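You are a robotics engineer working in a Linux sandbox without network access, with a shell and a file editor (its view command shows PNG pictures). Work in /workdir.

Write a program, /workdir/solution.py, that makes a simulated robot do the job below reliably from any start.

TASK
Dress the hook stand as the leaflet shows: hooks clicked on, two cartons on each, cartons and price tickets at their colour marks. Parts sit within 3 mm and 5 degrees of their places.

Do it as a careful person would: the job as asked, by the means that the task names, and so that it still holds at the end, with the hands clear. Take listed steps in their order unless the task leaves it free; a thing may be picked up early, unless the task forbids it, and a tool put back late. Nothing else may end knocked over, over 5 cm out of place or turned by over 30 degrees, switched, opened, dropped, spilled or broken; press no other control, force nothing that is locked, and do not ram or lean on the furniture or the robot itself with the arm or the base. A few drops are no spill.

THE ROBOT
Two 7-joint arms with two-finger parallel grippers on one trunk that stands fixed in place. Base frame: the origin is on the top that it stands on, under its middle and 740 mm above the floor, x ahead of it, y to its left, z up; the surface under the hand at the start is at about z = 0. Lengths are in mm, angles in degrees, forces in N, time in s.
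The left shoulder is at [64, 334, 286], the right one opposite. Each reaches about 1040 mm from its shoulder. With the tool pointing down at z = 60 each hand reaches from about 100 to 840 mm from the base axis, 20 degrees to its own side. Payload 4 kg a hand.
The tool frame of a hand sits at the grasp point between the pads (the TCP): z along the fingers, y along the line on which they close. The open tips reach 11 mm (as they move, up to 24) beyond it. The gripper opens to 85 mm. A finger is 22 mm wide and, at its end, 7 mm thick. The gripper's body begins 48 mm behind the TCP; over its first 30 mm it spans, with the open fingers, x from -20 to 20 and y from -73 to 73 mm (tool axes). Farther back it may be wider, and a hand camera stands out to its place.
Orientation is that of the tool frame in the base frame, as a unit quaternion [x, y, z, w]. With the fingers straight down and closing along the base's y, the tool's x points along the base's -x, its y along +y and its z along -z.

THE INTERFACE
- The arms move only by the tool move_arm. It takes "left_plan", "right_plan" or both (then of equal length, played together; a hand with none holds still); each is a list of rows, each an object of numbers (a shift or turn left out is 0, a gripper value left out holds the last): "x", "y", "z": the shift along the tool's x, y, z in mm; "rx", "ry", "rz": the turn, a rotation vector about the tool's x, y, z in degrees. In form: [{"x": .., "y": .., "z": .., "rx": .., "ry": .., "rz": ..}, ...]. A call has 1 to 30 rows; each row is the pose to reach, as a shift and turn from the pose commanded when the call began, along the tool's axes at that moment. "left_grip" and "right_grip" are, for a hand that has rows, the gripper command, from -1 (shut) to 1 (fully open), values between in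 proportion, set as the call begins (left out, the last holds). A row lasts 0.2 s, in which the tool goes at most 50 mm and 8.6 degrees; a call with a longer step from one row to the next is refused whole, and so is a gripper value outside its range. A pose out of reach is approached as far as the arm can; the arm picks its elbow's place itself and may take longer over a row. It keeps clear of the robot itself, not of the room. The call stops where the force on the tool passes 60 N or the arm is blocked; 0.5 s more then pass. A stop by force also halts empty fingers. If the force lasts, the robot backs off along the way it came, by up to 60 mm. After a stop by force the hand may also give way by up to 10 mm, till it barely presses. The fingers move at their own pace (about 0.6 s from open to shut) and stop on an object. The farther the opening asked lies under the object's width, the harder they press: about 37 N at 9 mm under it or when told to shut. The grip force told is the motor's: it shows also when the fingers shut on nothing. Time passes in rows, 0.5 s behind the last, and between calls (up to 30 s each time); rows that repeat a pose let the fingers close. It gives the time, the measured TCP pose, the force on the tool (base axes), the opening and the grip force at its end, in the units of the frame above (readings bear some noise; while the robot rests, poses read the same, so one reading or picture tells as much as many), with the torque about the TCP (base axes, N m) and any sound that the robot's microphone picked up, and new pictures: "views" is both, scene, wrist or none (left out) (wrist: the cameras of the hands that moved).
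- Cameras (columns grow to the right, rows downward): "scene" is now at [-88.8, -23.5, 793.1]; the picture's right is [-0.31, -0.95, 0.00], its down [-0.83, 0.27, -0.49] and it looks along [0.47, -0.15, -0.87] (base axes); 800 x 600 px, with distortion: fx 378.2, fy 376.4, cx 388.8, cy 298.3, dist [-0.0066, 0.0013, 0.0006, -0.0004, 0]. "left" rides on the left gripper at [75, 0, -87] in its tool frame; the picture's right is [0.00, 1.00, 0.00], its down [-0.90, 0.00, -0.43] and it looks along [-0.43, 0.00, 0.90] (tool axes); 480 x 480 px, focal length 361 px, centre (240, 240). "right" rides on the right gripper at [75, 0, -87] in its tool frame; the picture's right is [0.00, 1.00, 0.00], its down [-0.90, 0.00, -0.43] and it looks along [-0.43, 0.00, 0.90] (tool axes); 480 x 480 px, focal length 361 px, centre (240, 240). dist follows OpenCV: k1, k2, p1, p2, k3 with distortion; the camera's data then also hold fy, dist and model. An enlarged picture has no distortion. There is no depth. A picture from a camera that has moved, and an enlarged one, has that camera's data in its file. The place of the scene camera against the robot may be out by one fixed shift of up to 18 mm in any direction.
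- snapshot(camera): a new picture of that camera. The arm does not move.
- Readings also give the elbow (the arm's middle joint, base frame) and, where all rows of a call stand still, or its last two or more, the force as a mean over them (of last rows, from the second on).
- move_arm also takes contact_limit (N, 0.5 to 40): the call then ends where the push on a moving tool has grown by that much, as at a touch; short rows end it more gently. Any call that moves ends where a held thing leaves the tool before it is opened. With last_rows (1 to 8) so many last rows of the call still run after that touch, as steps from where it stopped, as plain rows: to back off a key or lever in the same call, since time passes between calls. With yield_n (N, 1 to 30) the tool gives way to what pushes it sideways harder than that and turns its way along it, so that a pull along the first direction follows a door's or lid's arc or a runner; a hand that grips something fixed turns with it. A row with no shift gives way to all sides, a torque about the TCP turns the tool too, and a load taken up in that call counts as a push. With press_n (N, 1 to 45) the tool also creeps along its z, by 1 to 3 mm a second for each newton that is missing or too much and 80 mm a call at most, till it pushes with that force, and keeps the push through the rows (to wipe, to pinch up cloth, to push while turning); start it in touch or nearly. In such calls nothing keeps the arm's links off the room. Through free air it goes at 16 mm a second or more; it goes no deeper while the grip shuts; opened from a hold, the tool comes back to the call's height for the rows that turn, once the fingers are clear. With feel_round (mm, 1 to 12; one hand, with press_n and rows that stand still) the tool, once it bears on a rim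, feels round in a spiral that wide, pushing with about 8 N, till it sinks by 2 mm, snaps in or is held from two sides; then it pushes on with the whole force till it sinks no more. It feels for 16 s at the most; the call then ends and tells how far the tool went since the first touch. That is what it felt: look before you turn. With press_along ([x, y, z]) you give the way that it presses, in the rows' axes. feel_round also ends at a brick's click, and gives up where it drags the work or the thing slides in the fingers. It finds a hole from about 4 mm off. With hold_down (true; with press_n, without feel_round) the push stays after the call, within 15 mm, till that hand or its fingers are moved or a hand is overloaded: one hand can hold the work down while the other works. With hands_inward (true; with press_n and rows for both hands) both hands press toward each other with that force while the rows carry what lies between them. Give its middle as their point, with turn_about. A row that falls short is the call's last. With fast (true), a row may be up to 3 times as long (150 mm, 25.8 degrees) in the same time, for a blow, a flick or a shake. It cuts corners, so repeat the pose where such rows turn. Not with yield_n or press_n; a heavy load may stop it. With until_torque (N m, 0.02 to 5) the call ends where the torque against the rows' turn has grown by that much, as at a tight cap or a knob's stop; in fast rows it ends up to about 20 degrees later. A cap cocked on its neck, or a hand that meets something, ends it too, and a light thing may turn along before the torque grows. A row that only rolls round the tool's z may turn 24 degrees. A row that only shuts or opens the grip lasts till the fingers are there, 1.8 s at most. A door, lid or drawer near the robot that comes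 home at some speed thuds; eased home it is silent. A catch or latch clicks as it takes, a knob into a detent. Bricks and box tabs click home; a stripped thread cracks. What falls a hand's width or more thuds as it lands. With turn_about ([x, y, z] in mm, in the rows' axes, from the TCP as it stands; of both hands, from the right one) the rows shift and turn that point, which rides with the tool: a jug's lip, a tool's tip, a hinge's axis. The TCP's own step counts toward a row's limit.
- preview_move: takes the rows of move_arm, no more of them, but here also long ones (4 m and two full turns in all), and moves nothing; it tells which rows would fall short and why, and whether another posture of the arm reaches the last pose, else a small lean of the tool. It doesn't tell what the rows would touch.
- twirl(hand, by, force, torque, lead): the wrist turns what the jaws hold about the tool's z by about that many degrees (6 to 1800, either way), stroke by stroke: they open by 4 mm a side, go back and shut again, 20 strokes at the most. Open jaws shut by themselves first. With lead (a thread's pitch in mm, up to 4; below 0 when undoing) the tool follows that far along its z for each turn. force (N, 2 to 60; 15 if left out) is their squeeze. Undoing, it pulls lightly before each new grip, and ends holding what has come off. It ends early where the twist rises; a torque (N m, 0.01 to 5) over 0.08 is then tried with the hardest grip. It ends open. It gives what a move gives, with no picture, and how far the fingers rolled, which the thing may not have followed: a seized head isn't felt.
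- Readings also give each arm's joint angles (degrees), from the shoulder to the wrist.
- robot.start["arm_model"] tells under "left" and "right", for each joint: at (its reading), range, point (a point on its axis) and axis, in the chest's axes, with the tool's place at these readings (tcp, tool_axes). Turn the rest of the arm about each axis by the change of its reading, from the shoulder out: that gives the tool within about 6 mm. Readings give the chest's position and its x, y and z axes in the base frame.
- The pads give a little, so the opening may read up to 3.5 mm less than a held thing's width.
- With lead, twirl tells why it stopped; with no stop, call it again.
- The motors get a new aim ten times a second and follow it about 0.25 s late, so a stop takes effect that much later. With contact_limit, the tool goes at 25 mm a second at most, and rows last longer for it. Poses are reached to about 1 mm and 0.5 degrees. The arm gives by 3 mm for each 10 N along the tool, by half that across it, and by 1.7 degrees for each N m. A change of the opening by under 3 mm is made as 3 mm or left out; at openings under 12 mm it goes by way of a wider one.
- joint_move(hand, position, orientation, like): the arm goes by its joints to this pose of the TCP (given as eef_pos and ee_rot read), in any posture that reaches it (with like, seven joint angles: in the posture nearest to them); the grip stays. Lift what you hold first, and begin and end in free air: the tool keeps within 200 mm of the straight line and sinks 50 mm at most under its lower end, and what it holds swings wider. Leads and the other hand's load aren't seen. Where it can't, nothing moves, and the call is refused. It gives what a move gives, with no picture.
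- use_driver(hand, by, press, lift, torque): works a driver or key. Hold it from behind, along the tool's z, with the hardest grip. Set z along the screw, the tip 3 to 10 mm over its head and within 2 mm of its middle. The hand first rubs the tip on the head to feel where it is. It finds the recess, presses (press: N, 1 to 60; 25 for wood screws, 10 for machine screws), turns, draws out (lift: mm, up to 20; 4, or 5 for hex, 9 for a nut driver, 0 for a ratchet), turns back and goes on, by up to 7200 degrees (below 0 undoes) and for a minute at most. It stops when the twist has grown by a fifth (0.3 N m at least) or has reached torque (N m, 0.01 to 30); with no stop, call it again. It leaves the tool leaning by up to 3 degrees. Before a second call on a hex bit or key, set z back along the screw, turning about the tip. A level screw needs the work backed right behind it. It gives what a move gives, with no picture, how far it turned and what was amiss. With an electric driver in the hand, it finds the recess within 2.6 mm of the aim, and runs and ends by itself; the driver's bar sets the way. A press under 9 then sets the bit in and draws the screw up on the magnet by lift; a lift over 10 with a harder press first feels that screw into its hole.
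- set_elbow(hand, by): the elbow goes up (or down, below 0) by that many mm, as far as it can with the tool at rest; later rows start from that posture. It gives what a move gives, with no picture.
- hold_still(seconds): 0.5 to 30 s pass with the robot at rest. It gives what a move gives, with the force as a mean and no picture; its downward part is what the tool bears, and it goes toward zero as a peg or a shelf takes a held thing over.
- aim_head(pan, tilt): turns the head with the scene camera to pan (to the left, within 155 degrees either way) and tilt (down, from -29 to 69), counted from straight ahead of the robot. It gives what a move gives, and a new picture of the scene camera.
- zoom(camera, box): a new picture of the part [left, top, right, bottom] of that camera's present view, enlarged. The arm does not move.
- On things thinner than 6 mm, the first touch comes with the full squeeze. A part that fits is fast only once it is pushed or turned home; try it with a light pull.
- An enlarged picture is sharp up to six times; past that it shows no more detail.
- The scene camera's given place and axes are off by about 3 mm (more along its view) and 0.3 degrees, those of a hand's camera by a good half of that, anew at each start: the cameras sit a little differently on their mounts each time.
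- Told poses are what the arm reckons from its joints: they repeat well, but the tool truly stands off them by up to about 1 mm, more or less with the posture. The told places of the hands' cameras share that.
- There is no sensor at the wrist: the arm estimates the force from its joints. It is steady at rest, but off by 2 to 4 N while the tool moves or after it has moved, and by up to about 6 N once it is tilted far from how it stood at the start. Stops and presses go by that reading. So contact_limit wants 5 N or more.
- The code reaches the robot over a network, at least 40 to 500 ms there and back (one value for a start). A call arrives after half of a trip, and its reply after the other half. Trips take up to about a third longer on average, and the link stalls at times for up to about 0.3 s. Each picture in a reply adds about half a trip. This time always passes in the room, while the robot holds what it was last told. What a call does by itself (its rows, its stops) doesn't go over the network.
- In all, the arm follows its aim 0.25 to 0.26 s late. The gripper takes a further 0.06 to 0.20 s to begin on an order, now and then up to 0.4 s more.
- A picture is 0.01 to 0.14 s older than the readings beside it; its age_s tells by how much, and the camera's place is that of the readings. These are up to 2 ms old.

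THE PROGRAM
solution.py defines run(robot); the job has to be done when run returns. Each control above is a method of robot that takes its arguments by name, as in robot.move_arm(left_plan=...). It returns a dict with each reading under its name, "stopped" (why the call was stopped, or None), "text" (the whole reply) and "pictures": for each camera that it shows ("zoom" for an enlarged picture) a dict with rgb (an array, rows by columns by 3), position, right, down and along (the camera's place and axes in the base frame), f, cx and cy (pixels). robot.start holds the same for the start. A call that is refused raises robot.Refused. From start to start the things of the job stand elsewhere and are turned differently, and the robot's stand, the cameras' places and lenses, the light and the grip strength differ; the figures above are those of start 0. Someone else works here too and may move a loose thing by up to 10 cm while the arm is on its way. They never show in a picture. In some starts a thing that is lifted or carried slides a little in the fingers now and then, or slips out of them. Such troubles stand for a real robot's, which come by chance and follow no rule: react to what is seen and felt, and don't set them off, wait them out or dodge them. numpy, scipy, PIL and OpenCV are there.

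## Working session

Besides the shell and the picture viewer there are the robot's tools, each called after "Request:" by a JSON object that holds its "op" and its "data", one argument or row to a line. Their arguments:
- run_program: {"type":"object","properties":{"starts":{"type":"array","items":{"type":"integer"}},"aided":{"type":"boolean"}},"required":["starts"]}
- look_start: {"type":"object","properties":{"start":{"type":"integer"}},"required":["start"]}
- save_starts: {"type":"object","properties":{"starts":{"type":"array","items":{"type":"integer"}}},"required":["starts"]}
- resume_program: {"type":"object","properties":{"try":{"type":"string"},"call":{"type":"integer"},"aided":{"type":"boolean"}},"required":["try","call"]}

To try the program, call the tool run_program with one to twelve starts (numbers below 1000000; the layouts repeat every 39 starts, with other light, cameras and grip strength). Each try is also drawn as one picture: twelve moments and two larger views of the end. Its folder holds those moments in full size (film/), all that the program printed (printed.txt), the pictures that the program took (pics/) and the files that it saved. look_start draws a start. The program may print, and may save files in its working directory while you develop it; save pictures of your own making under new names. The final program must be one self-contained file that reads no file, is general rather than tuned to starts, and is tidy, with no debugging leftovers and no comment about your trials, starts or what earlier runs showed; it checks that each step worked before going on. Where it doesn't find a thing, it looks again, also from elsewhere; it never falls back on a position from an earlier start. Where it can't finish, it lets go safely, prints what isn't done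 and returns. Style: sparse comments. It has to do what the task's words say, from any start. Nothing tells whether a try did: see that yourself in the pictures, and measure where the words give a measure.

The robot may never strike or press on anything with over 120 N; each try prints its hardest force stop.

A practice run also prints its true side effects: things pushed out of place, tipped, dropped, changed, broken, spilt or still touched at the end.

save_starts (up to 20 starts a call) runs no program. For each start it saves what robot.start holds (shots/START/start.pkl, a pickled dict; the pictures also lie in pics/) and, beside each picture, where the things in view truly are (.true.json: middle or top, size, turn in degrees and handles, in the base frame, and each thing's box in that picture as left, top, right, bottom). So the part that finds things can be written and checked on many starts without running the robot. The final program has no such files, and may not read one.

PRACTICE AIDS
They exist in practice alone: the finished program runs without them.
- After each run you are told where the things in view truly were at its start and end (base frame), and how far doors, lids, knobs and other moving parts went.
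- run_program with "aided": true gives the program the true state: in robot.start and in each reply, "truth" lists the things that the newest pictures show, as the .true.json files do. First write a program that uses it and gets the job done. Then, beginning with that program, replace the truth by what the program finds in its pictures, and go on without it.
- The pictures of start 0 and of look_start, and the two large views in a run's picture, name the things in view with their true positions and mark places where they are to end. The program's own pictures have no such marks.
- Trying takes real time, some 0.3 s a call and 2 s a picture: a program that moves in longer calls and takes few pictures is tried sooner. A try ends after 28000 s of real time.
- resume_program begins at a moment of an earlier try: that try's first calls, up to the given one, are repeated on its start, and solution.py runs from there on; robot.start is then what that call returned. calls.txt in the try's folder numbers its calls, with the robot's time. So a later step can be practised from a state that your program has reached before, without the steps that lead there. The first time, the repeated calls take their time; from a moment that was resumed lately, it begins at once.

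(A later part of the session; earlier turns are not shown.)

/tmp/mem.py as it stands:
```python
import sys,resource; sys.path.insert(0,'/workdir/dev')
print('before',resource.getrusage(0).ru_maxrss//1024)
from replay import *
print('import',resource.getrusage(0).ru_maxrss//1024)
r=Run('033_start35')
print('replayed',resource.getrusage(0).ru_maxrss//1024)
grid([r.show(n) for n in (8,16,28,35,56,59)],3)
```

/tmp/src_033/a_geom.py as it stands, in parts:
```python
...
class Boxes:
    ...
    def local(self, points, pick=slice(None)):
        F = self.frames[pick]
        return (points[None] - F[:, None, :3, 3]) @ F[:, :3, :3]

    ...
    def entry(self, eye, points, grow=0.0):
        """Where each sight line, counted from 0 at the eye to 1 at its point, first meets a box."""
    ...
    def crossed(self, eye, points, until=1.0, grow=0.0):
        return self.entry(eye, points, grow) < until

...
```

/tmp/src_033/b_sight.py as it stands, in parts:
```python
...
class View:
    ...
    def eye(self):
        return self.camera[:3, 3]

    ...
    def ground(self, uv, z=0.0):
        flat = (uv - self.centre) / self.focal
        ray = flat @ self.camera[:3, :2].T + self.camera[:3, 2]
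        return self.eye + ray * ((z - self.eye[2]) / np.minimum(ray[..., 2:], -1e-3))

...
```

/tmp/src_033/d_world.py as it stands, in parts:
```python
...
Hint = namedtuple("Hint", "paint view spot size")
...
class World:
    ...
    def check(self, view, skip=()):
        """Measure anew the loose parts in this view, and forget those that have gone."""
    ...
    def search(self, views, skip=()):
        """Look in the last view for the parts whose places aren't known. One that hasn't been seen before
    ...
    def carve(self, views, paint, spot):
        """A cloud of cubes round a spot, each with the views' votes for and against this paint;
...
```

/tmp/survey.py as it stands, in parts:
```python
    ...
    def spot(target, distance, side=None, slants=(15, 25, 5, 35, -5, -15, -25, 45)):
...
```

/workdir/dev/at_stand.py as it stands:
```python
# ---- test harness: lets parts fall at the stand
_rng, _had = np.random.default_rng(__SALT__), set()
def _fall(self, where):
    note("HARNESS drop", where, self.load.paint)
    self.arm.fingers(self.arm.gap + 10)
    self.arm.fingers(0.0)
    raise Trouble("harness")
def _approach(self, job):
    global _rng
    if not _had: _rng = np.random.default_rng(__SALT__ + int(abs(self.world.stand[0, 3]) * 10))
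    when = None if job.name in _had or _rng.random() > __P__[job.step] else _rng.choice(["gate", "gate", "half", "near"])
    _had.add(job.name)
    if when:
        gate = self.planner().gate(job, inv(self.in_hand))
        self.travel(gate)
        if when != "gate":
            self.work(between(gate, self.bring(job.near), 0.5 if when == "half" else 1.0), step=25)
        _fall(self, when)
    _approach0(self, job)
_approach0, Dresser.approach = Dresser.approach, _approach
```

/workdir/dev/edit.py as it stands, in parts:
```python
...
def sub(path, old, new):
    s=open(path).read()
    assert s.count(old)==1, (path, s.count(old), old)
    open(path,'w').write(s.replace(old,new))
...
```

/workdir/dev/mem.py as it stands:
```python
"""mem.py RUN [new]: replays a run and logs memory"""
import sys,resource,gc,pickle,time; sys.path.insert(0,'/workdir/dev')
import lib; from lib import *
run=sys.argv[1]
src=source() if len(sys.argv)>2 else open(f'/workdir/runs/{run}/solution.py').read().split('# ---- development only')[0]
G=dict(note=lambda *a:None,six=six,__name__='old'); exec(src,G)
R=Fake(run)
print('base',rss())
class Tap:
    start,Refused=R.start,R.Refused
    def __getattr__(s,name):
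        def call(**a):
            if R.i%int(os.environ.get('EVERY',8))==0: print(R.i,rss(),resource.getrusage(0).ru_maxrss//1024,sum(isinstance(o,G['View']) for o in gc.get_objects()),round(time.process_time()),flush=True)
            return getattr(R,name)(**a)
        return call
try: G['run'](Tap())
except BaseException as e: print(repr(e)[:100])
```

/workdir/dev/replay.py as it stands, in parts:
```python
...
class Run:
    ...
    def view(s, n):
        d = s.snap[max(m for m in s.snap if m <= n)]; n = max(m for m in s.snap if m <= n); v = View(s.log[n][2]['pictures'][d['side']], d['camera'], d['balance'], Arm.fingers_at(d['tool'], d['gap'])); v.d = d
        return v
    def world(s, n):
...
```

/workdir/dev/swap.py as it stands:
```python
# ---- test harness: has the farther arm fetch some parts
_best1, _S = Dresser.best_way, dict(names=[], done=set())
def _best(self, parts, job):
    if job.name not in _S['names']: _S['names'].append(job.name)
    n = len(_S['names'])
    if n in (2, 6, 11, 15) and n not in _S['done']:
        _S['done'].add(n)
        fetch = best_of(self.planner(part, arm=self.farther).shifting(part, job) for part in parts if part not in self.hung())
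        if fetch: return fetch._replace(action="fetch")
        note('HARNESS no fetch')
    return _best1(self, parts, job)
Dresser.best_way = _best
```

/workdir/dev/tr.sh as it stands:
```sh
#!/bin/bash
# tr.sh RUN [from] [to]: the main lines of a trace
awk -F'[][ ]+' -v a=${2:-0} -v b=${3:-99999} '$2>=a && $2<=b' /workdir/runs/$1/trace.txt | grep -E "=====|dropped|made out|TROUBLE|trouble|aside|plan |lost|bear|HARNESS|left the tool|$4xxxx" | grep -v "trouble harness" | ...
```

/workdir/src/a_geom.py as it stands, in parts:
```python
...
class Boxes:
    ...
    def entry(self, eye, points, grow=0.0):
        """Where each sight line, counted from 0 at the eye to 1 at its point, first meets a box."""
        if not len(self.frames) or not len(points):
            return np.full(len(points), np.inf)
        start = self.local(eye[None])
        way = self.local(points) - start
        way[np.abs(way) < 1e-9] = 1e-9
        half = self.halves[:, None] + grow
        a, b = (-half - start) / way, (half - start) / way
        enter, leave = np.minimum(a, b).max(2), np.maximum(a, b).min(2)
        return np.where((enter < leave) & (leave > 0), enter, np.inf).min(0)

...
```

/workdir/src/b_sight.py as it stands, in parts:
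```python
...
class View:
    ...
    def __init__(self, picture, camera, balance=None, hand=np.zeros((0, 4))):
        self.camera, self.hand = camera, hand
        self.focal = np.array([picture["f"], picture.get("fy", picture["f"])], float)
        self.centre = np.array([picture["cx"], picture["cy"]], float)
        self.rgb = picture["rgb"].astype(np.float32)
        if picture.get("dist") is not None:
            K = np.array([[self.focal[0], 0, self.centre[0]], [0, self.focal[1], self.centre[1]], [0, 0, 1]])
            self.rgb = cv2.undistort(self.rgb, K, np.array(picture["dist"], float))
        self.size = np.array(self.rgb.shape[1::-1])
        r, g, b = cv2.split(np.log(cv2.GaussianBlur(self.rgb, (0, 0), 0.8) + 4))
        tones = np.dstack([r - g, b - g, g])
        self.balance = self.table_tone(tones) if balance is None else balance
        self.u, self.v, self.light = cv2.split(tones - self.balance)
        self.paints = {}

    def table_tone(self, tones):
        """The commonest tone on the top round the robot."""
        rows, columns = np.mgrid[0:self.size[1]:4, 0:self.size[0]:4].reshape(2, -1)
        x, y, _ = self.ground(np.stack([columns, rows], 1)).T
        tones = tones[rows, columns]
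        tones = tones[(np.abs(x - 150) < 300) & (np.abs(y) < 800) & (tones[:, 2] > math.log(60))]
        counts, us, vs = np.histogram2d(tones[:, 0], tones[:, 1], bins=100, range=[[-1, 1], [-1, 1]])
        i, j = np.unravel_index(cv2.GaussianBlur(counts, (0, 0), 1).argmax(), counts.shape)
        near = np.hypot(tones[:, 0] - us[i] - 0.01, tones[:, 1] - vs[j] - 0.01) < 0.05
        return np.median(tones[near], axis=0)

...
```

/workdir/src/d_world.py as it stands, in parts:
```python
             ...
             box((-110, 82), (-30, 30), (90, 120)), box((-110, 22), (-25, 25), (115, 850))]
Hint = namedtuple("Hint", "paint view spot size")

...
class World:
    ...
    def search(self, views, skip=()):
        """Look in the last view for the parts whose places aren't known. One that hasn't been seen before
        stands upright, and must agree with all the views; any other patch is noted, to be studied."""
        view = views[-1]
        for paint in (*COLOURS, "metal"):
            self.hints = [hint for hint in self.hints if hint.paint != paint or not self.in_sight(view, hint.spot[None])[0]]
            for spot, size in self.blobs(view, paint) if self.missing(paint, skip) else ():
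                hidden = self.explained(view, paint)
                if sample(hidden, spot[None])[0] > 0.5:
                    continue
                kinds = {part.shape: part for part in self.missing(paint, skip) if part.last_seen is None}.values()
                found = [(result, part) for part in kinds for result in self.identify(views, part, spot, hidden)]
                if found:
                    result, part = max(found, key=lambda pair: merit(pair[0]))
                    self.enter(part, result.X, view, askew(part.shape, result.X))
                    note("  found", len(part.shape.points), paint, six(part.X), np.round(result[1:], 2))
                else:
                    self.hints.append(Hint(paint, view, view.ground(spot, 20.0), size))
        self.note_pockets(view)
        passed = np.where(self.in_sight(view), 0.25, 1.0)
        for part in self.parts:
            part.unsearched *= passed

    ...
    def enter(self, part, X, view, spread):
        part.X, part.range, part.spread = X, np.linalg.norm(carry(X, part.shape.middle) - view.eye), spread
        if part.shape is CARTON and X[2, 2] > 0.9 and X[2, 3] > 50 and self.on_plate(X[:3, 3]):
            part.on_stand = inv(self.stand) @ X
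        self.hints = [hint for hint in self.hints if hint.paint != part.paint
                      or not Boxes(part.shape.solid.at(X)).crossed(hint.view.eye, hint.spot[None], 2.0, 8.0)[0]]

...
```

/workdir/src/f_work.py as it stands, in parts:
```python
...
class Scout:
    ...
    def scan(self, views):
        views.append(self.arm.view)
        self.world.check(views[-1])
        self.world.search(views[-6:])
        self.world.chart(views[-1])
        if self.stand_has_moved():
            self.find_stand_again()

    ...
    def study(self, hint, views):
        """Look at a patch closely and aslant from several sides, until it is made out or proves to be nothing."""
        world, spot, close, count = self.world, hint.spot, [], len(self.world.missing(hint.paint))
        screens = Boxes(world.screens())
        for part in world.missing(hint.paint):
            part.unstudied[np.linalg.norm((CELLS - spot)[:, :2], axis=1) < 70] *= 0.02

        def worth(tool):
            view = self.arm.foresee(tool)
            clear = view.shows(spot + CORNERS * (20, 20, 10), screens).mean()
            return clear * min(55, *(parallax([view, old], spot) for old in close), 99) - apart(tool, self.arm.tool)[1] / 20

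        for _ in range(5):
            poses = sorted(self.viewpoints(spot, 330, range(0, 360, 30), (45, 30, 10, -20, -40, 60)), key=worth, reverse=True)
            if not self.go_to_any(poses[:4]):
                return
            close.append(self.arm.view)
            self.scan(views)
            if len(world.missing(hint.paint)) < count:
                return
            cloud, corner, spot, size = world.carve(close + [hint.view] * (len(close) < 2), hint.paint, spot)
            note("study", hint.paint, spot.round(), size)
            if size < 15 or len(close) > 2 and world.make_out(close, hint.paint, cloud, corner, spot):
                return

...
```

```bash
cd /workdir; python3 - <<'EOF'
import sys; sys.path.insert(0,'dev')
from edit import *
sub(A,'''            return np.full(len(points), np.inf)
        start = self.local(eye[None])''','''            return np.full(len(points), np.inf)
        if len(points) > 1024:
            return np.concatenate([self.entry(eye, some, grow) for some in np.array_split(points, len(points) // 1024 + 1)])
        start = self.local(eye[None])''')
sub(B,'''        self.camera, self.hand = camera, hand
        self.focal''','''        self.picture, self.camera, self.hand = picture, camera, hand
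        self.focal''')
sub(B,'''    def table_tone(self, tones):''','''    def packed(self):
        """A way to get this view back that takes little memory."""
        return functools.partial(View, self.picture, self.camera, self.balance, self.hand)

    def table_tone(self, tones):''')
sub(D,'Hint = namedtuple("Hint", "paint view spot size")','Hint = namedtuple("Hint", "paint spot size eye unpack")')
sub(D,'Hint(paint, view, view.ground(spot, 20.0), size)','Hint(paint, view.ground(spot, 20.0), size, view.eye, view.packed())')
sub(D,'crossed(hint.view.eye, hint.spot[None]','crossed(hint.eye, hint.spot[None]')
sub(F,'world.carve(close + [hint.view] * (len(close) < 2), hint.paint, spot)','world.carve(close if len(close) > 1 else [*close, hint.unpack()], hint.paint, spot)')
sub(F,'''        views.append(self.arm.view)
        self.world.check(views[-1])
        self.world.search(views[-6:])''','''        views[:] = *views[-5:], self.arm.view
        self.world.check(views[-1])
        self.world.search(views)''')
EOF
grep -n "hint.view\|\.view\b" dev/cover.py dev/swap.py dev/drop.py dev/at_stand.py | head; time OMP_NUM_THREADS=1 python3 dev/mem.py 033_start35 new
```

```text
base 141
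0 149 182 0 6
8 170 182 2 6
16 254 253 5 14
24 317 381 9 18
32 326 390 9 28
40 357 390 9 31
48 358 390 9 36
56 327 391 9 43
64 360 391 9 47
72 347 391 9 50
80 317 391 1 54
End('call 86: recorded move_arm, now preview_move')
real	0m53.942s
user	0m53.594s
sys	0m0.688s
```

```bash
cd /workdir; dev/tr.sh 033_start26 0 260; sed -n '/^\[737/,/^\[750/p' runs/033_start26/trace.txt | cut -c1-220
```

```text
[ 44  128.9] ===== hook at the red mark
[ 44  128.9] plan fit metal [188.6, -337.1, 0.2, 10.7, 5.2, 0.1] 24.0 [0.0, 20.0, 180.0] (52, 2) None
[ 53  148.1]   ! the held thing left the tool []
[ 53  148.1] TROUBLE the held thing left the tool
[ 55  150.7] dropped [ 187. -337.    0.]
[ 55  150.7] ===== hook at the red mark
[ 76  188.3]   made out 284 metal [160.1, -363.6, 13.8, 35.6, 3.1, 83.3]
[ 76  188.3] plan fit metal [276.6, 145.3, 0.2, 5.8, 5.1, 0.2] 7.3 [0.0, -2.5, 180.0] (52, 2) None
[ 91  228.4] trouble the part can't be fitted as it is held
[ 92  230.4] TROUBLE the part can't be fitted as it is held
[105  249.4] ===== hook at the green mark
[105  249.4] plan fetch metal [206.6, -419.3, 0.9, 7.2, 4.9, -0.1] 2.0 [-90.0, -16.0, 180.0] (36.3, 2) [-247.8, -33.1, 0.6, 25.2, 5.0, 0.0]
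[125  296.3] TROUBLE there is no clear way
[126  306.1] aside there is no clear way
[127  315.9] aside there is no clear way
[136  334.8] aside the arm falls short
[144  354.4] ===== hook at the green mark
[170  402.5]   made out 284 metal [60.2, -60.1, 1.0, 50.4, 5.6, 0.7]
[170  402.5] plan fit metal [269.2, -660.1, 0.6, 0.2, 5.0, 0.0] 24.0 [0.0, 20.0, 180.0] (52, 2) None
[193  441.7] ===== hook at the blue mark
[193  441.7] plan shift metal [50.8, -411.4, 0.1, -12.2, 5.0, 0.0] -7.5 [-90.0, 32.0, 180.0] (36.3, 2) [269.2, -660.1, 0.6, 0.2, 5.0, 0.0]
[213  473.6] plan fit metal [268.6, -660.9, 0.7, 0.6, 4.8, 0.0] 24.0 [0.0, 20.0, 180.0] (52, 2) None
[226  498.1] HARNESS drop gate metal
[229  502.3] dropped [154. -56.   0.]
[231  504.1] ===== hook at the blue mark
[231  504.1] plan press metal [153.8, -55.9, 153.3, -0.1, 2.1, 0.1] None None None None
[234  507.6] TROUBLE the hook doesn't sit on the rail
[235  509.5] ===== hook at the yellow mark
[235  509.5] plan fit metal [153.3, -55.9, 163.9, 0.2, 4.7, -0.2] 23.1 [0.0, 20.0, 180.0] (52, 2) None
[242  519.2] TROUBLE the part can't be fitted as it is held
[253  535.6] ===== hook at the yellow mark
[253  535.6] plan fit metal [269.2, -660.1, 0.6, 0.2, 5.0, -0.0] 24.0 [0.0, 20.0, 180.0] (52, 2) None
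[737 1497.7]   load False [-0.1, 1.3, -0.2, -1.3, -5.6, 0.4] [ 0.96 76.    0.94] 1
[737 1497.7] TROUBLE the part can't be fitted as it is held
[739 1499.4]   preview right hand would fall short: row 24, 25 (row 24: joint 7 at its end (1 is at the shoulder); short by 3.0 mm and 65.0 degrees; another posture of the arm reaches the last pose)
[741 1503.7]   ! stopped in row 15 (right hand): the held thing left the tool; the commanded pose is now the measured one ['heard: thud']
[741 1503.7] aside stopped in row 15 (right hand): the held thing left the tool; the commanded pose is now the measured one
[742 1505.3]   !  ['heard: thud, thud']
[742 1505.3] dropped [ 368. -180.    0.]
[744 1508.8] travel 1 [376.8, -273.2, 279.2, -25.0, 24.6, 179.7] [1.4 0.2] [ 10.  20.  13.  93. -13.  91. -19.]
[744 1508.8] stand [154.4, -98.8, -0.1, 0.2, -0.0, 0.0] [  0.96 834.     0.98] 0 42.0
[748 1512.6] travel 1 [273.9, -98.0, 344.3, 0.1, -5.6, -179.9] [1.1 0. ] [ 40.  -2. -11. 102.   4.  76. -51.]
[748 1512.6] stand [154.8, -98.5, -0.2, 0.1, 0.0, 0.0] [  0.97 833.     0.97] 0 56.0
[750 1515.0] travel 1 [327.8, 53.5, 319.7, 25.4, 9.5, -179.9] [1.3 0.2] [ 43.  29. -16.  67.   2.  93. -32.]
```

```bash
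cd /workdir; for s in 13 16; do echo "== $s"; dev/tr.sh 033_start$s | grep -v "=====" | tail -32; done
```

```text
== 13
[482 1008.8] dropped [ 451. -133.    0.]
[498 1030.0]   made out 176 yellow [273.5, 41.6, 7.7, -167.7, -2.4, 0.1]
[531 1091.4] plan fit yellow [371.7, -627.7, -1.5, 12.8, 0.1, 0.1] 24.0 [0.0, 20.0, 180.0] (76, 2) None
[553 1131.2] plan shift red [460.8, -480.9, 11.0, 25.1, -90.0, 0.0] 2.0 [-180.0, -52.0, -180.0] (76, 2) [420.0, -540.0, 0.0, 25.0, 0.0, 0.0]
[569 1163.8]   lost red [420.0, -540.0, 0.0, 25.0, 0.0, 0.0] [ 0.25 48.    0.72]
[575 1173.5]   made out 372 red [435.1, -531.9, -0.5, -155.5, -0.0, -0.0]
[575 1173.5] plan fit red [435.1, -531.9, -0.5, -155.5, -0.0, -0.0] 24.0 [0.0, 20.0, 180.0] (76, 2) None
[589 1204.8] plan fit green [418.6, -697.0, -0.9, -3.9, -0.0, -0.0] 24.0 [0.0, 20.0, 180.0] (76, 2) None
[603 1229.3] HARNESS no fetch
[603 1229.3] plan fit blue [478.6, -687.9, -1.3, 106.1, 0.2, -0.3] 24.0 [0.0, 20.0, 180.0] (76, 2) None
[676 1357.5] TROUBLE the part can't be found
[726 1433.2] TROUBLE the part can't be found
[754 1485.7] TROUBLE the part can't be found
[786 1544.3] HARNESS skip front yellow carton
[786 1544.3] TROUBLE the part can't be found
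[794 1557.2] plan fit red [238.6, 35.0, 8.0, 11.0, 0.3, 0.3] 24.0 [0.0, 30.0, 180.0] (72, 2) None
[806 1582.4] plan fit green [310.2, 48.9, 7.7, 10.9, -0.2, 0.1] 24.0 [0.0, 30.0, 180.0] (72, 2) None
[818 1605.4] plan fit blue [205.2, 18.0, 7.9, 11.2, 0.3, 0.5] 24.0 [0.0, 30.0, 180.0] (72, 2) None
[820 1609.5] TROUBLE the part is not as it seemed
[829 1624.1]   made out 176 blue [203.0, 27.2, 6.5, -168.6, -1.1, 0.1]
[829 1624.1] plan fit blue [203.0, 27.2, 6.5, -168.6, -1.1, 0.1] 24.0 [0.0, 30.0, 180.0] (72, 2) None
[841 1649.1] plan fetch yellow [273.7, 41.8, 7.7, -168.6, -2.1, 0.1] 2.0 [0.0, 0.0, 180.0] (72, 2) [420.0, 140.0, 0.0, 0.1, 0.0, 0.0]
[865 1707.2] plan fit yellow [420.0, 140.0, 0.0, 0.1, 0.0, 0.0] 24.0 [0.0, 30.0, 180.0] (72, 2) None
[877 1732.0] HARNESS drop half yellow
[881 1737.7] dropped [ 423. -121.    0.]
[889 1746.6] plan fit yellow [422.7, -119.1, 21.2, 3.9, 2.4, 10.2] 24.0 [0.0, 30.0, 180.0] (72, 2) None
[897 1760.0] TROUBLE the grip missed
[905 1774.1]   made out 176 yellow [421.5, -90.6, 26.3, -178.5, -69.4, 178.3]
[905 1774.1] plan shift yellow [421.5, -90.6, 26.3, -178.5, -69.4, 178.3] -10.7 [180.0, 50.0, -0.0] (72, 2) [367.8, -594.6, 1.5, -129.9, -90.0, 0.0]
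[914 1800.3] TROUBLE there is no room to set the part down
[931 1834.7]   made out 176 yellow [377.8, -620.4, 1.3, 101.4, -89.5, 128.3]
[931 1834.7] plan fit yellow [377.8, -620.4, 1.3, 101.4, -89.5, 128.3] 6.4 [0.0, 35.0, 180.0] (72, 2) None
== 16
[460 1064.5] plan fetch blue [84.7, 69.6, 7.1, 20.5, -0.0, -0.2] 1.7 [-90.0, 8.0, 180.0] (25, 2) [340.0, 100.0, 0.0, 0.0, 0.0, 0.0]
[475 1102.0]   ! the held thing left the tool []
[475 1102.0] TROUBLE the held thing left the tool
[477 1105.3] dropped [86. 72.  0.]
[498 1156.2]   made out 176 blue [106.3, 117.4, 9.8, 110.9, -76.3, 156.5]
[498 1156.2] plan shift blue [106.3, 117.4, 9.8, 110.9, -76.3, 156.5] -19.7 [120.0, 0.0, -90.0] (60, 2) [359.0, 100.0, 1.5, 0.0, -90.0, 0.0]
[504 1174.7] TROUBLE the grip missed
[519 1209.2]   made out 176 yellow [151.8, 86.9, 7.1, -157.0, -0.1, 0.0]
[519 1209.2] plan fit yellow [151.8, 86.9, 7.1, -157.0, -0.1, 0.0] 24.0 [0.0, 30.0, 180.0] (72, 2) None
[538 1256.9]   made out 176 blue [102.0, 108.4, 10.9, 114.4, -76.0, 153.9]
[538 1256.9] plan shift blue [102.0, 108.4, 10.9, 114.4, -76.0, 153.9] -21.7 [110.0, 0.0, -90.0] (60, 2) [359.0, 100.0, 1.5, -0.0, -90.0, 0.0]
[540 1263.7] TROUBLE there is no room for the hand
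[541 1265.9] plan drag blue [101.6, 108.4, 9.5, 118.4, -76.6, 150.1] -54.8 [106.1, -4.0, -79.0] (6.0, 2) [131.6, 133.4, 9.5, 118.4, -76.6, 150.1]
[544 1283.3]   bear [-0.7, -0.5, -2.0, -0.3, 0.1, -0.0] [-2.3 -0.1  1.7]
[554 1307.1]   made out 176 blue [101.9, 108.8, 9.8, 113.9, -76.6, 154.5]
[554 1307.1] plan drag blue [101.9, 108.8, 9.8, 113.9, -76.6, 154.5] -54.5 [147.1, -29.7, -107.7] (6.0, 2) [116.9, 108.8, 9.8, 113.9, -76.6, 154.5]
[558 1328.9]   bear [-2.4, -0.0, -2.8, 0.2, 0.1, -0.0] [-2.4 -0.8  2. ]
[569 1353.3]   made out 176 blue [103.0, 109.3, 10.7, 116.0, -75.7, 152.4]
[569 1353.3] plan shift blue [103.0, 109.3, 10.7, 116.0, -75.7, 152.4] -21.9 [-70.0, 0.0, 90.0] (60, 2) [359.0, 100.0, 1.5, -0.0, -90.0, 0.0]
[578 1374.7] TROUBLE there is no room for the hand
[579 1376.7] plan drag blue [103.8, 109.2, 9.3, 111.6, -76.3, 156.7] -54.4 [104.8, -4.4, -78.0] (6.0, 2) [118.8, 134.2, 9.3, 111.6, -76.3, 156.7]
[583 1398.3]   bear [-0.2, -0.2, -2.4, 0.1, -0.2, -0.1] [-2.1 -1.3  2.5]
[594 1423.7]   made out 176 blue [102.9, 109.7, 9.5, 115.1, -77.2, 153.2]
[594 1423.7] plan drag blue [102.9, 109.7, 9.5, 115.1, -77.2, 153.2] -54.4 [-74.8, 4.1, 79.1] (6.0, 2) [117.9, 134.7, 9.5, 115.1, -77.2, 153.2]
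[597 1445.8]   bear [-0.7, 1.6, -2.5, 0.0, -0.4, 0.2] [-2.8 -1.   2.4]
[607 1467.7]   made out 176 blue [102.9, 110.4, 9.9, 116.0, -76.6, 152.1]
[607 1467.7] plan drag blue [102.9, 110.4, 9.9, 116.0, -76.6, 152.1] -54.7 [130.4, -8.8, -81.7] (6.0, 2) [117.9, 110.4, 9.9, 116.0, -76.6, 152.1]
[610 1487.2]   bear [-1.0, -0.7, -1.6, -0.1, 0.2, 0.0] [-1.8 -0.2  2.2]
[621 1512.1]   made out 176 blue [104.7, 110.6, 10.7, 114.4, -76.2, 153.6]
[621 1512.1] plan shift blue [104.7, 110.6, 10.7, 114.4, -76.2, 153.6] -21.9 [-65.0, 0.0, 90.0] (60, 2) [359.0, 100.0, 1.5, -0.0, -90.0, 0.0]
[625 1524.9] HARNESS skip blue ticket
[625 1524.9] TROUBLE there is no room for the hand
```

```bash
cd /workdir; dev/tr.sh 033_start28 0 450 | grep -v "=====" | head -70
```

```text
[ 30   67.5] plan fit metal [189.4, -579.6, -0.0, 24.3, 5.1, 0.3] 24.0 [0.0, 20.0, 180.0] (52, 2) None
[ 46   94.4] plan fetch metal [323.7, -65.2, 0.2, 5.7, 5.3, 0.2] 2.0 [90.0, 0.0, 180.0] (36.3, 2) [349.2, 260.0, 0.6, 0.0, 5.0, -0.0]
[ 71  148.1] plan fit metal [173.8, -632.7, -0.1, -22.4, 5.3, -0.2] 24.0 [0.0, 20.0, 180.0] (52, 2) None
[ 84  166.1] HARNESS drop half metal
[ 88  171.0] dropped [ 256. -343.    0.]
[104  190.0]   made out 284 metal [301.7, -393.3, 28.9, -80.1, 4.7, 96.1]
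[104  190.0] plan shift metal [301.7, -393.3, 28.9, -80.1, 4.7, 96.1] -21.8 [-90.0, 40.0, 0.0] (36.3, 4) [357.1, -518.3, 15.5, -25.0, 4.0, 90.0]
[112  220.4]   ! the held thing left the tool ['heard: thud']
[112  220.4] TROUBLE the held thing left the tool
[116  228.8] dropped [ 391. -386.    0.]
[124  240.0]   made out 284 metal [428.0, -391.5, 0.2, -100.8, 5.7, -0.1]
[124  240.0] plan fit metal [428.0, -391.5, 0.2, -100.8, 5.7, -0.1] 24.0 [0.0, 20.0, 180.0] (52, 2) None
[144  276.8] plan fit metal [370.9, -584.3, 0.7, -2.5, 5.2, -0.3] 24.0 [0.0, 20.0, 180.0] (52, 2) None
[153  293.5] HARNESS drop half metal
[157  298.0] dropped [ 254. -170.    0.]
[159  299.6] plan fit metal [250.0, -169.9, 163.6, 0.2, 4.6, -2.0] 22.7 [0.0, 20.0, 180.0] (52, 2) None
[165  307.7] TROUBLE the part can't be fitted as it is held
[173  319.5] plan fit metal [69.2, 140.0, 0.6, 0.0, 5.0, 0.0] 24.0 [0.0, 20.0, 180.0] (52, 2) None
[182  332.8] HARNESS drop metal [199.6, -144.3, 229.1, 9.3, -2.5, 1.0] stand [-53.8, 154.6, 229.2, 9.3, -2.5, 1.0]
[184  335.6] trouble the held thing left the tool
[185  337.1] dropped [ 233. -252.    0.]
[238  451.9]   made out 284 metal [-46.0, -139.7, 15.6, 42.2, 3.3, 90.5]
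[238  451.9] plan fit metal [349.2, 260.0, 0.6, 0.0, 5.0, -0.0] 21.0 [0.0, 5.0, 180.0] (52, 2) None
[253  481.9] HARNESS drop metal [285.2, -176.4, 229.9, 16.7, 0.2, 0.7] stand [31.8, 122.3, 229.9, 16.7, 0.2, 0.7]
[255  485.4] trouble the held thing left the tool
[256  487.0] dropped [ 263. -292.    0.]
[267  509.0]   made out 284 metal [257.0, -187.8, 18.8, -31.6, -89.4, -2.4]
[267  509.0] TROUBLE there is no way to take the part
[280  538.0]   made out 284 metal [257.2, -187.8, 19.4, -19.4, -89.2, -13.0]
[280  538.0] TROUBLE there is no way to take the part
[307  608.0]   made out 284 metal [257.8, -187.8, 19.1, -138.0, -89.7, 105.2]
[307  608.0] TROUBLE there is no way to take the part
[336  657.7]   made out 284 metal [257.2, -187.8, 18.9, -26.6, -89.5, -6.6]
[336  657.7] TROUBLE there is no way to take the part
[354  704.5]   made out 284 metal [257.3, -188.2, 19.0, -89.5, -89.6, 56.6]
[354  704.5] HARNESS skip hook at the yellow mark
[354  704.5] TROUBLE there is no way to take the part
[365  733.9]   made out 284 metal [257.1, -187.9, 19.6, -22.8, -89.3, -10.3]
[365  733.9] TROUBLE there is no way to take the part
[396  784.9]   made out 284 metal [257.1, -187.7, 18.7, -24.8, -89.6, -7.9]
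[396  784.9] HARNESS skip hook at the green mark
[396  784.9] TROUBLE there is no way to take the part
[397  793.4] plan fit red [412.1, -697.9, -0.9, 29.1, -0.4, 0.1] 24.0 [0.0, 20.0, 180.0] (76, 2) None
[408  813.2] HARNESS drop red [354.3, -427.2, 201.2, 0.1, 0.1, 0.4] stand [100.6, -127.8, 200.9, 0.1, 0.1, 0.4]
[410  816.1] trouble the held thing left the tool
[412  819.3] dropped [ 356. -428.    0.]
[427  839.8]   made out 372 red [340.3, -427.7, 22.1, -49.5, -88.5, 49.4]
[427  839.8] plan shift red [340.3, -427.7, 22.1, -49.5, -88.5, 49.4] -13.6 [180.0, 40.0, -0.0] (76, 4) [420.8, -601.0, 11.0, 25.0, -90.0, 0.0]
[442  870.6] plan fit red [240.8, 212.5, -0.9, 75.6, -0.1, -0.1] 24.0 [0.0, 20.0, 180.0] (76, 2) None
[448  883.2] HARNESS drop red [243.3, 210.9, 43.3, 76.0, -0.3, -0.3] stand [-10.3, 509.9, 43.1, 76.0, -0.3, -0.3]
[450  885.5] TROUBLE the held thing left the tool
```

```bash
cd /workdir; sed -n '/^\[47[0-9]/,/^\[48[3-9]/p' runs/033_start13/trace.txt | cut -c1-220 | head -20; sed -n '/^\[498/,/^\[50[5-9]/p' runs/033_start16/trace.txt | cut -c1-220;  sed -n '/^\[541/,/^\[55[0-9]/p' runs/033_start16/trace.txt | cut -c1-220; UPTO=625 OMP_NUM_THREADS=1 python3 dev/replay.py 033_start16 494 497 500 507 540 549
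```

```text
[470  985.8]   preview right hand would fall short: row 24, 25 (row 24: joint 6 at its end (1 is at the shoulder); short by 15.0 mm and 224.0 degrees; another posture of the arm reaches the last pose)
[474  994.9] travel 2 [455.6, 186.2, 130.5, -157.8, 20.2, -179.7] [2.7 0.1] [ 52.  45. -11.  76.  29.  46. 126.]
[474  994.9]   part [461.0, 187.8, -0.8, 22.6, -0.2, -0.2] [  1. 135.   1.] 1.2
[476 1000.1]   gap 53.3 18.7 [2.1 0.2]
[478 1002.9]   load False [0.1, 0.3, -0.2, -0.0, -0.0, 0.1] [  0.93 121.     0.98] 1
[479 1002.9]   preview right hand would fall short: row 24, 25, 26, 27 (row 24: joint 6, 7 at its end (1 is at the shoulder); short by 3.0 mm and 100.0 degrees; another posture of the arm reaches the last pose)
[481 1007.2]   ! stopped in row 18 (right hand): the held thing left the tool; the commanded pose is now the measured one ['heard: thud']
[481 1007.2] trouble stopped in row 18 (right hand): the held thing left the tool; the commanded pose is now the measured one
[482 1008.8]   !  ['heard: thud, thud']
[482 1008.8] dropped [ 451. -133.    0.]
[484 1012.7] travel 1 [526.7, -426.6, 279.4, -24.8, 24.6, 180.0] [1.1 0. ] [ -2.  45.  30.  53. -20. 111.   1.]
[498 1156.2] travel 1 [184.9, 176.1, 217.4, 29.7, 4.6, 179.7] [1.2 0.4] [ 90.  37.  29.  75. -20.  77. -31.]
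[498 1156.2] study blue [113. 134.  11.] 1261
[498 1156.2]   try 176 0.45 [106.4, 115.9, 5.4, -1.5, 81.3, -89.3] [106.3, 117.4, 9.7, -69.4, 76.5, -156.8] [  0.9  261.     0.81]
[498 1156.2]   try 176 0.45 [109.0, 153.3, 6.0, 176.0, -79.9, -89.5] [108.4, 154.5, 1.6, 110.8, -76.4, -23.5] [  0.9  261.     0.81]
[498 1156.2]   try 176 0.42 [85.7, 127.0, 2.9, -91.9, -87.2, -94.5] [82.4, 130.8, 4.5, 100.4, -81.1, 76.9] [  0.51 239.     0.64]
[498 1156.2]   try 176 0.4 [92.2, 118.4, 2.9, 108.8, 87.1, 87.7] [89.2, 125.2, 9.6, -96.4, 66.8, -116.1] [  0.26 244.     0.73]
[498 1156.2]   try 176 0.4 [128.1, 127.4, 2.9, -85.6, -87.1, 91.7] [132.3, 129.6, 11.3, 88.5, -69.9, -90.8] [  0.45 264.     0.67]
[498 1156.2]   try 176 0.65 [115.7, 129.1, 0.0, 80.0, 0.0, 0.0] [109.3, 128.5, 11.0, 83.4, 7.8, 15.9] [  0.34 225.     0.51]
[498 1156.2]   try 176 0.92 [103.4, 115.0, 1.5, -96.0, -90.0, 0.0] [106.3, 117.4, 9.8, 110.9, -76.3, 156.5] [  0.9  261.     0.81]
[498 1156.2]   made out 176 blue [106.3, 117.4, 9.8, 110.9, -76.3, 156.5]
[498 1156.2] plan shift blue [106.3, 117.4, 9.8, 110.9, -76.3, 156.5] -19.7 [120.0, 0.0, -90.0] (60, 2) [359.0, 100.0, 1.5, 0.0, -90.0, 0.0]
[501 1165.0] travel 1 [123.2, 140.8, 142.6, -8.9, 23.9, 166.3] [0.5 0.1] [ 82.  46.  23.  79. -34.  83. -57.]
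[501 1165.0]   part [105.4, 117.2, 8.6, 118.4, -77.4, 148.8] [ 1.   88.    0.84] 1.9
[503 1172.5]   gap 0.0 16.9 [2.1 0.3]
[504 1174.7] TROUBLE the grip missed
[506 1179.2] ===== yellow ticket
[541 1265.9] ===== blue ticket
[541 1265.9] plan drag blue [101.6, 108.4, 9.5, 118.4, -76.6, 150.1] -54.8 [106.1, -4.0, -79.0] (6.0, 2) [131.6, 133.4, 9.5, 118.4, -76.6, 150.1]
[543 1277.2] travel 1 [96.2, 127.2, 140.4, -0.3, 10.2, 179.9] [0.3 0.3] [ 84.  32.   9.  97. -18.  55. -66.]
[543 1277.2]   part [101.4, 108.2, 8.4, 119.2, -77.6, 149.2] [ 1.   82.    0.84] 1.3
[544 1283.3]   ! stopped in row 5 (right hand): the force on the tool changed by as much as was asked; the commanded pose now lies on the row's line, as far along as t []
[544 1283.3]   bear [-0.7, -0.5, -2.0, -0.3, 0.1, -0.0] [-2.3 -0.1  1.7]
[545 1286.2]   drawn [-2.4 -0.6  0.7]
[548 1294.0] travel 1 [189.5, 69.4, 328.3, 125.5, -35.4, 179.8] [1.4 0.1] [ 37.   8. -12. 105. -37.  64.  93.]
[548 1294.0] sweep [140. 140.  20.] 15
[550 1296.9] travel 1 [156.4, 34.2, 216.0, 119.9, -45.7, -179.7] [0.7 0.2] [ 30.  14. -12. 132. -66.  47. 132.]
replay ended: KeyboardInterrupt()<string>:1881: UserWarning: Gimbal lock detected. Setting third angle to zero since it is not possible to uniquely determine all angles.
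<string>:2544: UserWarning: Gimbal lock detected. Setting third angle to zero since it is not possible to uniquely determine all angles.
```

View /tmp/m.png

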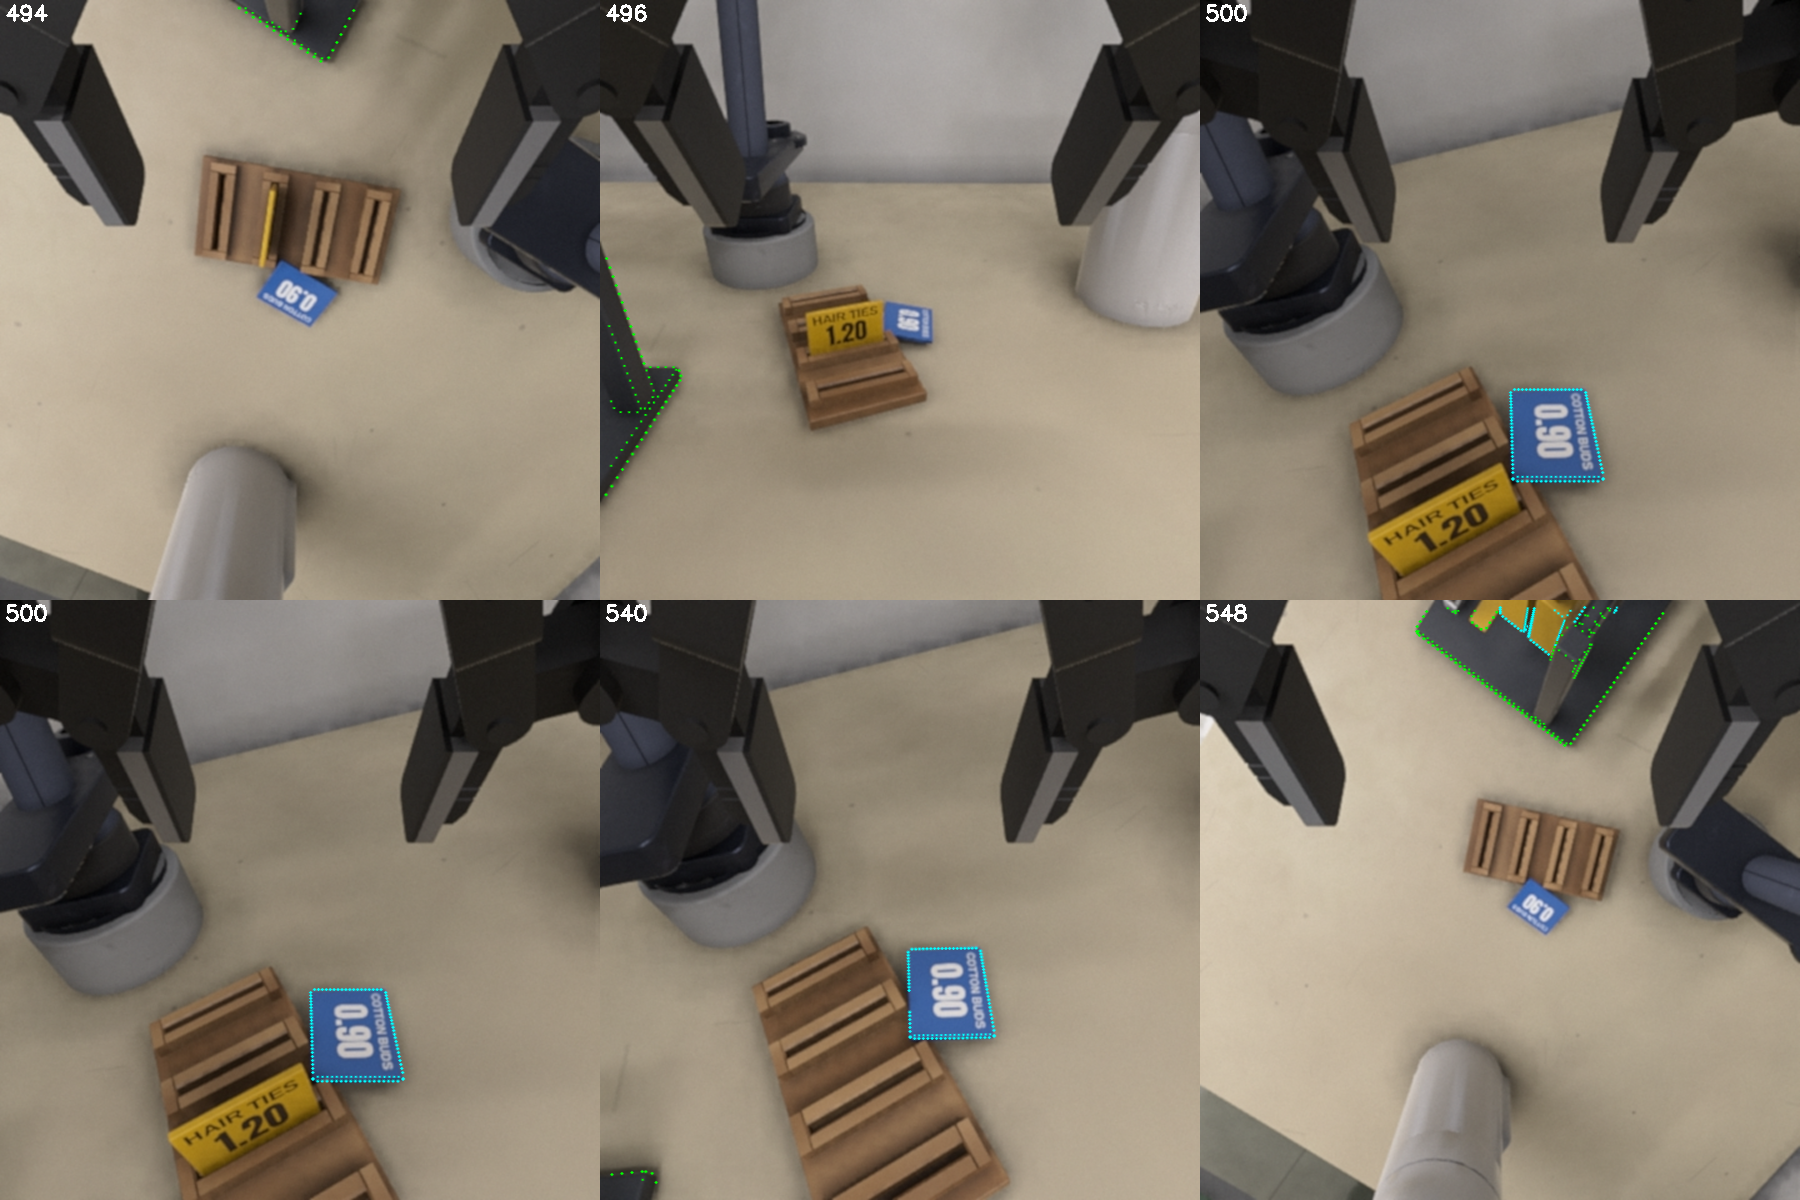

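```bash
cd /workdir; ls runs | sed 's/_start.*//' | uniq -c | tr '\n' ' '; echo; for r in runs/02[6-9]_* runs/03[0-3]_*; do [ -f $r/trace.txt ] || continue; awk -v r=$r '/  load /{l=1} /examine|dropped|=====/{l=0} /preview/{ if(l) {n++; print r, substr($0,1,150)} }' $r/trace.txt; done | cut -c1-190 | head -50
```

```text
      1 002       1 003       1 005       1 006       1 007       1 008       1 009       1 010       6 011       1 012       4 013       2 014       6 015       6 016       8 017       4 018       4 019       4 020       1 021       2 022       6 023       1 024       8 025       1 026       1 027       1 028       1 029       4 030      12 031       8 032      12 033 
runs/026_start11 [172  302.9]   preview right hand would fall short: row 24, 25 (row 24: joint 6, 7 at its end (1 is at the shoulder); short by 1.0 mm and 15.0 degrees
runs/026_start11 [184  326.3]   preview right hand would fall short: row 24, 25, 26, 27, 28 (row 24: joint 6, 7 at its end (1 is at the shoulder); short by 3.0 mm and 
runs/029_start4 [190  352.2]   preview right hand would fall short: row 24, 25, 26 (row 24: joint 6, 7 at its end (1 is at the shoulder); short by 3.0 mm and 61.0 deg
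runs/029_start4 [245  460.4]   preview right hand would fall short: row 24, 25, 26, 27 (row 24: joint 6, 7 at its end (1 is at the shoulder); short by 1.0 mm and 24.0
runs/029_start4 [469  902.7]   preview right hand would fall short: row 23, 24 (row 23: joint 6, 7 at its end (1 is at the shoulder); short by 3.0 mm and 77.0 degrees
runs/030_start13 [166  300.6]   preview right hand would fall short: row 25 (row 25: joint 6 at its end (1 is at the shoulder); short by 21.0 mm and 310.0 degrees; ano
runs/030_start23 [787 1389.8]   preview right hand would fall short: row 15, 16 (row 15: joint 6 at its end (1 is at the shoulder); short by 7.0 mm and 2.0 degrees; no
runs/030_start23 [788 1389.8]   preview right hand would fall short: row 16, 17 (row 16: joint 6 at its end (1 is at the shoulder); short by 9.0 mm and 2.0 degrees; no
runs/030_start23 [1025 1819.5]   preview right hand would fall short: row 24, 25 (row 24: joint 6, 7 at its end (1 is at the shoulder); short by 1.0 mm and 24.0 degree
runs/030_start3 [704 1238.4]   preview right hand would fall short: row 24, 25 (row 24: joint 6, 7 at its end (1 is at the shoulder); short by 1.0 mm and 48.0 degrees
runs/031_start26 [512  987.8]   preview right hand would fall short: row 23, 24, 25, 26, 27 (row 23: the arm would meet the robot's body; short by 0.0 mm and 30.0 degr
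runs/031_start31 [202  397.1]   preview right hand would fall short: row 24, 25 (row 24: joint 6, 7 at its end (1 is at the shoulder); short by 1.0 mm and 14.0 degrees
runs/031_start33 [233  489.1]   preview right hand would fall short: row 24, 25, 26, 27 (row 24: joint 6, 7 at its end (1 is at the shoulder); short by 4.0 mm and 97.0
runs/031_start34 [191  327.4]   preview right hand would fall short: row 24, 25, 26, 27 (row 24: joint 7 at its end (1 is at the shoulder); short by 2.0 mm and 57.0 de
runs/032_start26 [298  572.4]   preview right hand would fall short: row 24, 25, 26 (row 24: joint 6, 7 at its end (1 is at the shoulder); short by 1.0 mm and 18.0 deg
runs/032_start26 [309  591.3]   preview right hand would fall short: row 24, 25 (row 24: joint 6, 7 at its end (1 is at the shoulder); short by 7.0 mm and 86.0 degrees
runs/032_start26 [310  591.3]   preview right hand would fall short: row 24 (row 24: joint 6 at its end (1 is at the shoulder); short by 14.0 mm and 262.0 degrees; ano
runs/032_start26 [418  790.1]   preview right hand would fall short: row 23, 24 (row 23: joint 7 at its end (1 is at the shoulder); short by 4.0 mm and 73.0 degrees; a
runs/032_start7 [126  245.6]   preview right hand would fall short: row 24, 25, 26 (row 24: joint 6, 7 at its end (1 is at the shoulder); short by 3.0 mm and 107.0 de
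runs/033_start0 [604 1182.1]   preview left hand would fall short: row 24, 25, 26, 27 (row 24: joint 6, 7 at its end (1 is at the shoulder); short by 4.0 mm and 85.0 
runs/033_start13 [259  575.0]   preview right hand would fall short: row 23, 24 (row 23: joint 6, 7 at its end (1 is at the shoulder); short by 5.0 mm and 83.0 degrees
runs/033_start13 [479 1002.9]   preview right hand would fall short: row 24, 25, 26, 27 (row 24: joint 6, 7 at its end (1 is at the shoulder); short by 3.0 mm and 100.
runs/033_start16 [328  755.5]   preview right hand would fall short: row 24, 25, 26, 27, 28 (row 24: joint 6, 7 at its end (1 is at the shoulder); short by 2.0 mm and 
runs/033_start16 [405  935.5]   preview right hand would fall short: row 23, 24, 25, 26 (row 23: joint 6, 7 at its end (1 is at the shoulder); short by 1.0 mm and 89.0
runs/033_start21 [303  579.8]   preview left hand would fall short: row 23, 24 (row 23: joint 6, 7 at its end (1 is at the shoulder); short by 6.0 mm and 126.0 degrees
runs/033_start26 [129  325.2]   preview left hand would fall short: row 13, 14, 15, 16 (row 13: the arm would meet the robot's body; short by 15.0 mm and 1.0 degrees; 
runs/033_start26 [136  334.8]   preview left hand would fall short: row 10, 11, 12 (row 10: the arm would meet the robot's body; short by 41.0 mm and 3.0 degrees; no c
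runs/033_start26 [540 1116.2]   preview right hand would fall short: row 24, 25 (row 24: joint 6, 7 at its end (1 is at the shoulder); short by 2.0 mm and 54.0 degrees
runs/033_start26 [639 1301.9]   preview right hand would fall short: row 23, 24 (row 23: joint 7 at its end (1 is at the shoulder); short by 5.0 mm and 85.0 degrees; a
runs/033_start26 [739 1499.4]   preview right hand would fall short: row 24, 25 (row 24: joint 7 at its end (1 is at the shoulder); short by 3.0 mm and 65.0 degrees; a
runs/033_start28 [495  969.3]   preview right hand would fall short: row 24, 25, 26 (row 24: joint 6, 7 at its end (1 is at the shoulder); short by 3.0 mm and 93.0 deg
runs/033_start32 [340  663.2]   preview right hand would fall short: row 24, 25 (row 24: joint 6, 7 at its end (1 is at the shoulder); short by 5.0 mm and 89.0 degrees
runs/033_start32 [432  854.3]   preview left hand would fall short: row 24, 25 (row 24: joint 6, 7 at its end (1 is at the shoulder); short by 3.0 mm and 66.0 degrees;
runs/033_start7 [169  333.0]   preview right hand would fall short: row 23, 24 (row 23: joint 6, 7 at its end (1 is at the shoulder); short by 1.0 mm and 86.0 degrees
runs/033_start7 [180  349.2]   preview right hand would fall short: row 24, 25 (row 24: joint 4 at its end (1 is at the shoulder); short by 10.0 mm and 85.0 degrees; 
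runs/033_start7 [197  379.7]   preview right hand would fall short: row 24, 25 (row 24: joint 6, 7 at its end (1 is at the shoulder); short by 4.0 mm and 76.0 degrees
runs/033_start7 [362  692.5]   preview left hand would fall short: row 23, 24 (row 23: joint 6, 7 at its end (1 is at the shoulder); short by 6.0 mm and 129.0 degrees
runs/033_start7 [468  889.4]   preview right hand would fall short: row 23, 24 (row 23: joint 6 at its end (1 is at the shoulder); short by 11.0 mm and 228.0 degrees;
runs/033_start7 [539 1035.1]   preview right hand would fall short: row 24 (row 24: joint 6 at its end (1 is at the shoulder); short by 17.0 mm and 284.0 degrees; ano
runs/033_start9 [176  429.5]   preview right hand would fall short: row 23, 24 (row 23: joint 6, 7 at its end (1 is at the shoulder); short by 2.0 mm and 54.0 degrees
runs/033_start9 [213  513.5]   preview right hand would fall short: row 23, 24 (row 23: joint 6, 7 at its end (1 is at the shoulder); short by 2.0 mm and 34.0 degrees
runs/033_start9 [417  964.2]   preview right hand would fall short: row 24, 25, 26, 27 (row 24: joint 6, 7 at its end (1 is at the shoulder); short by 2.0 mm and 37.0
```

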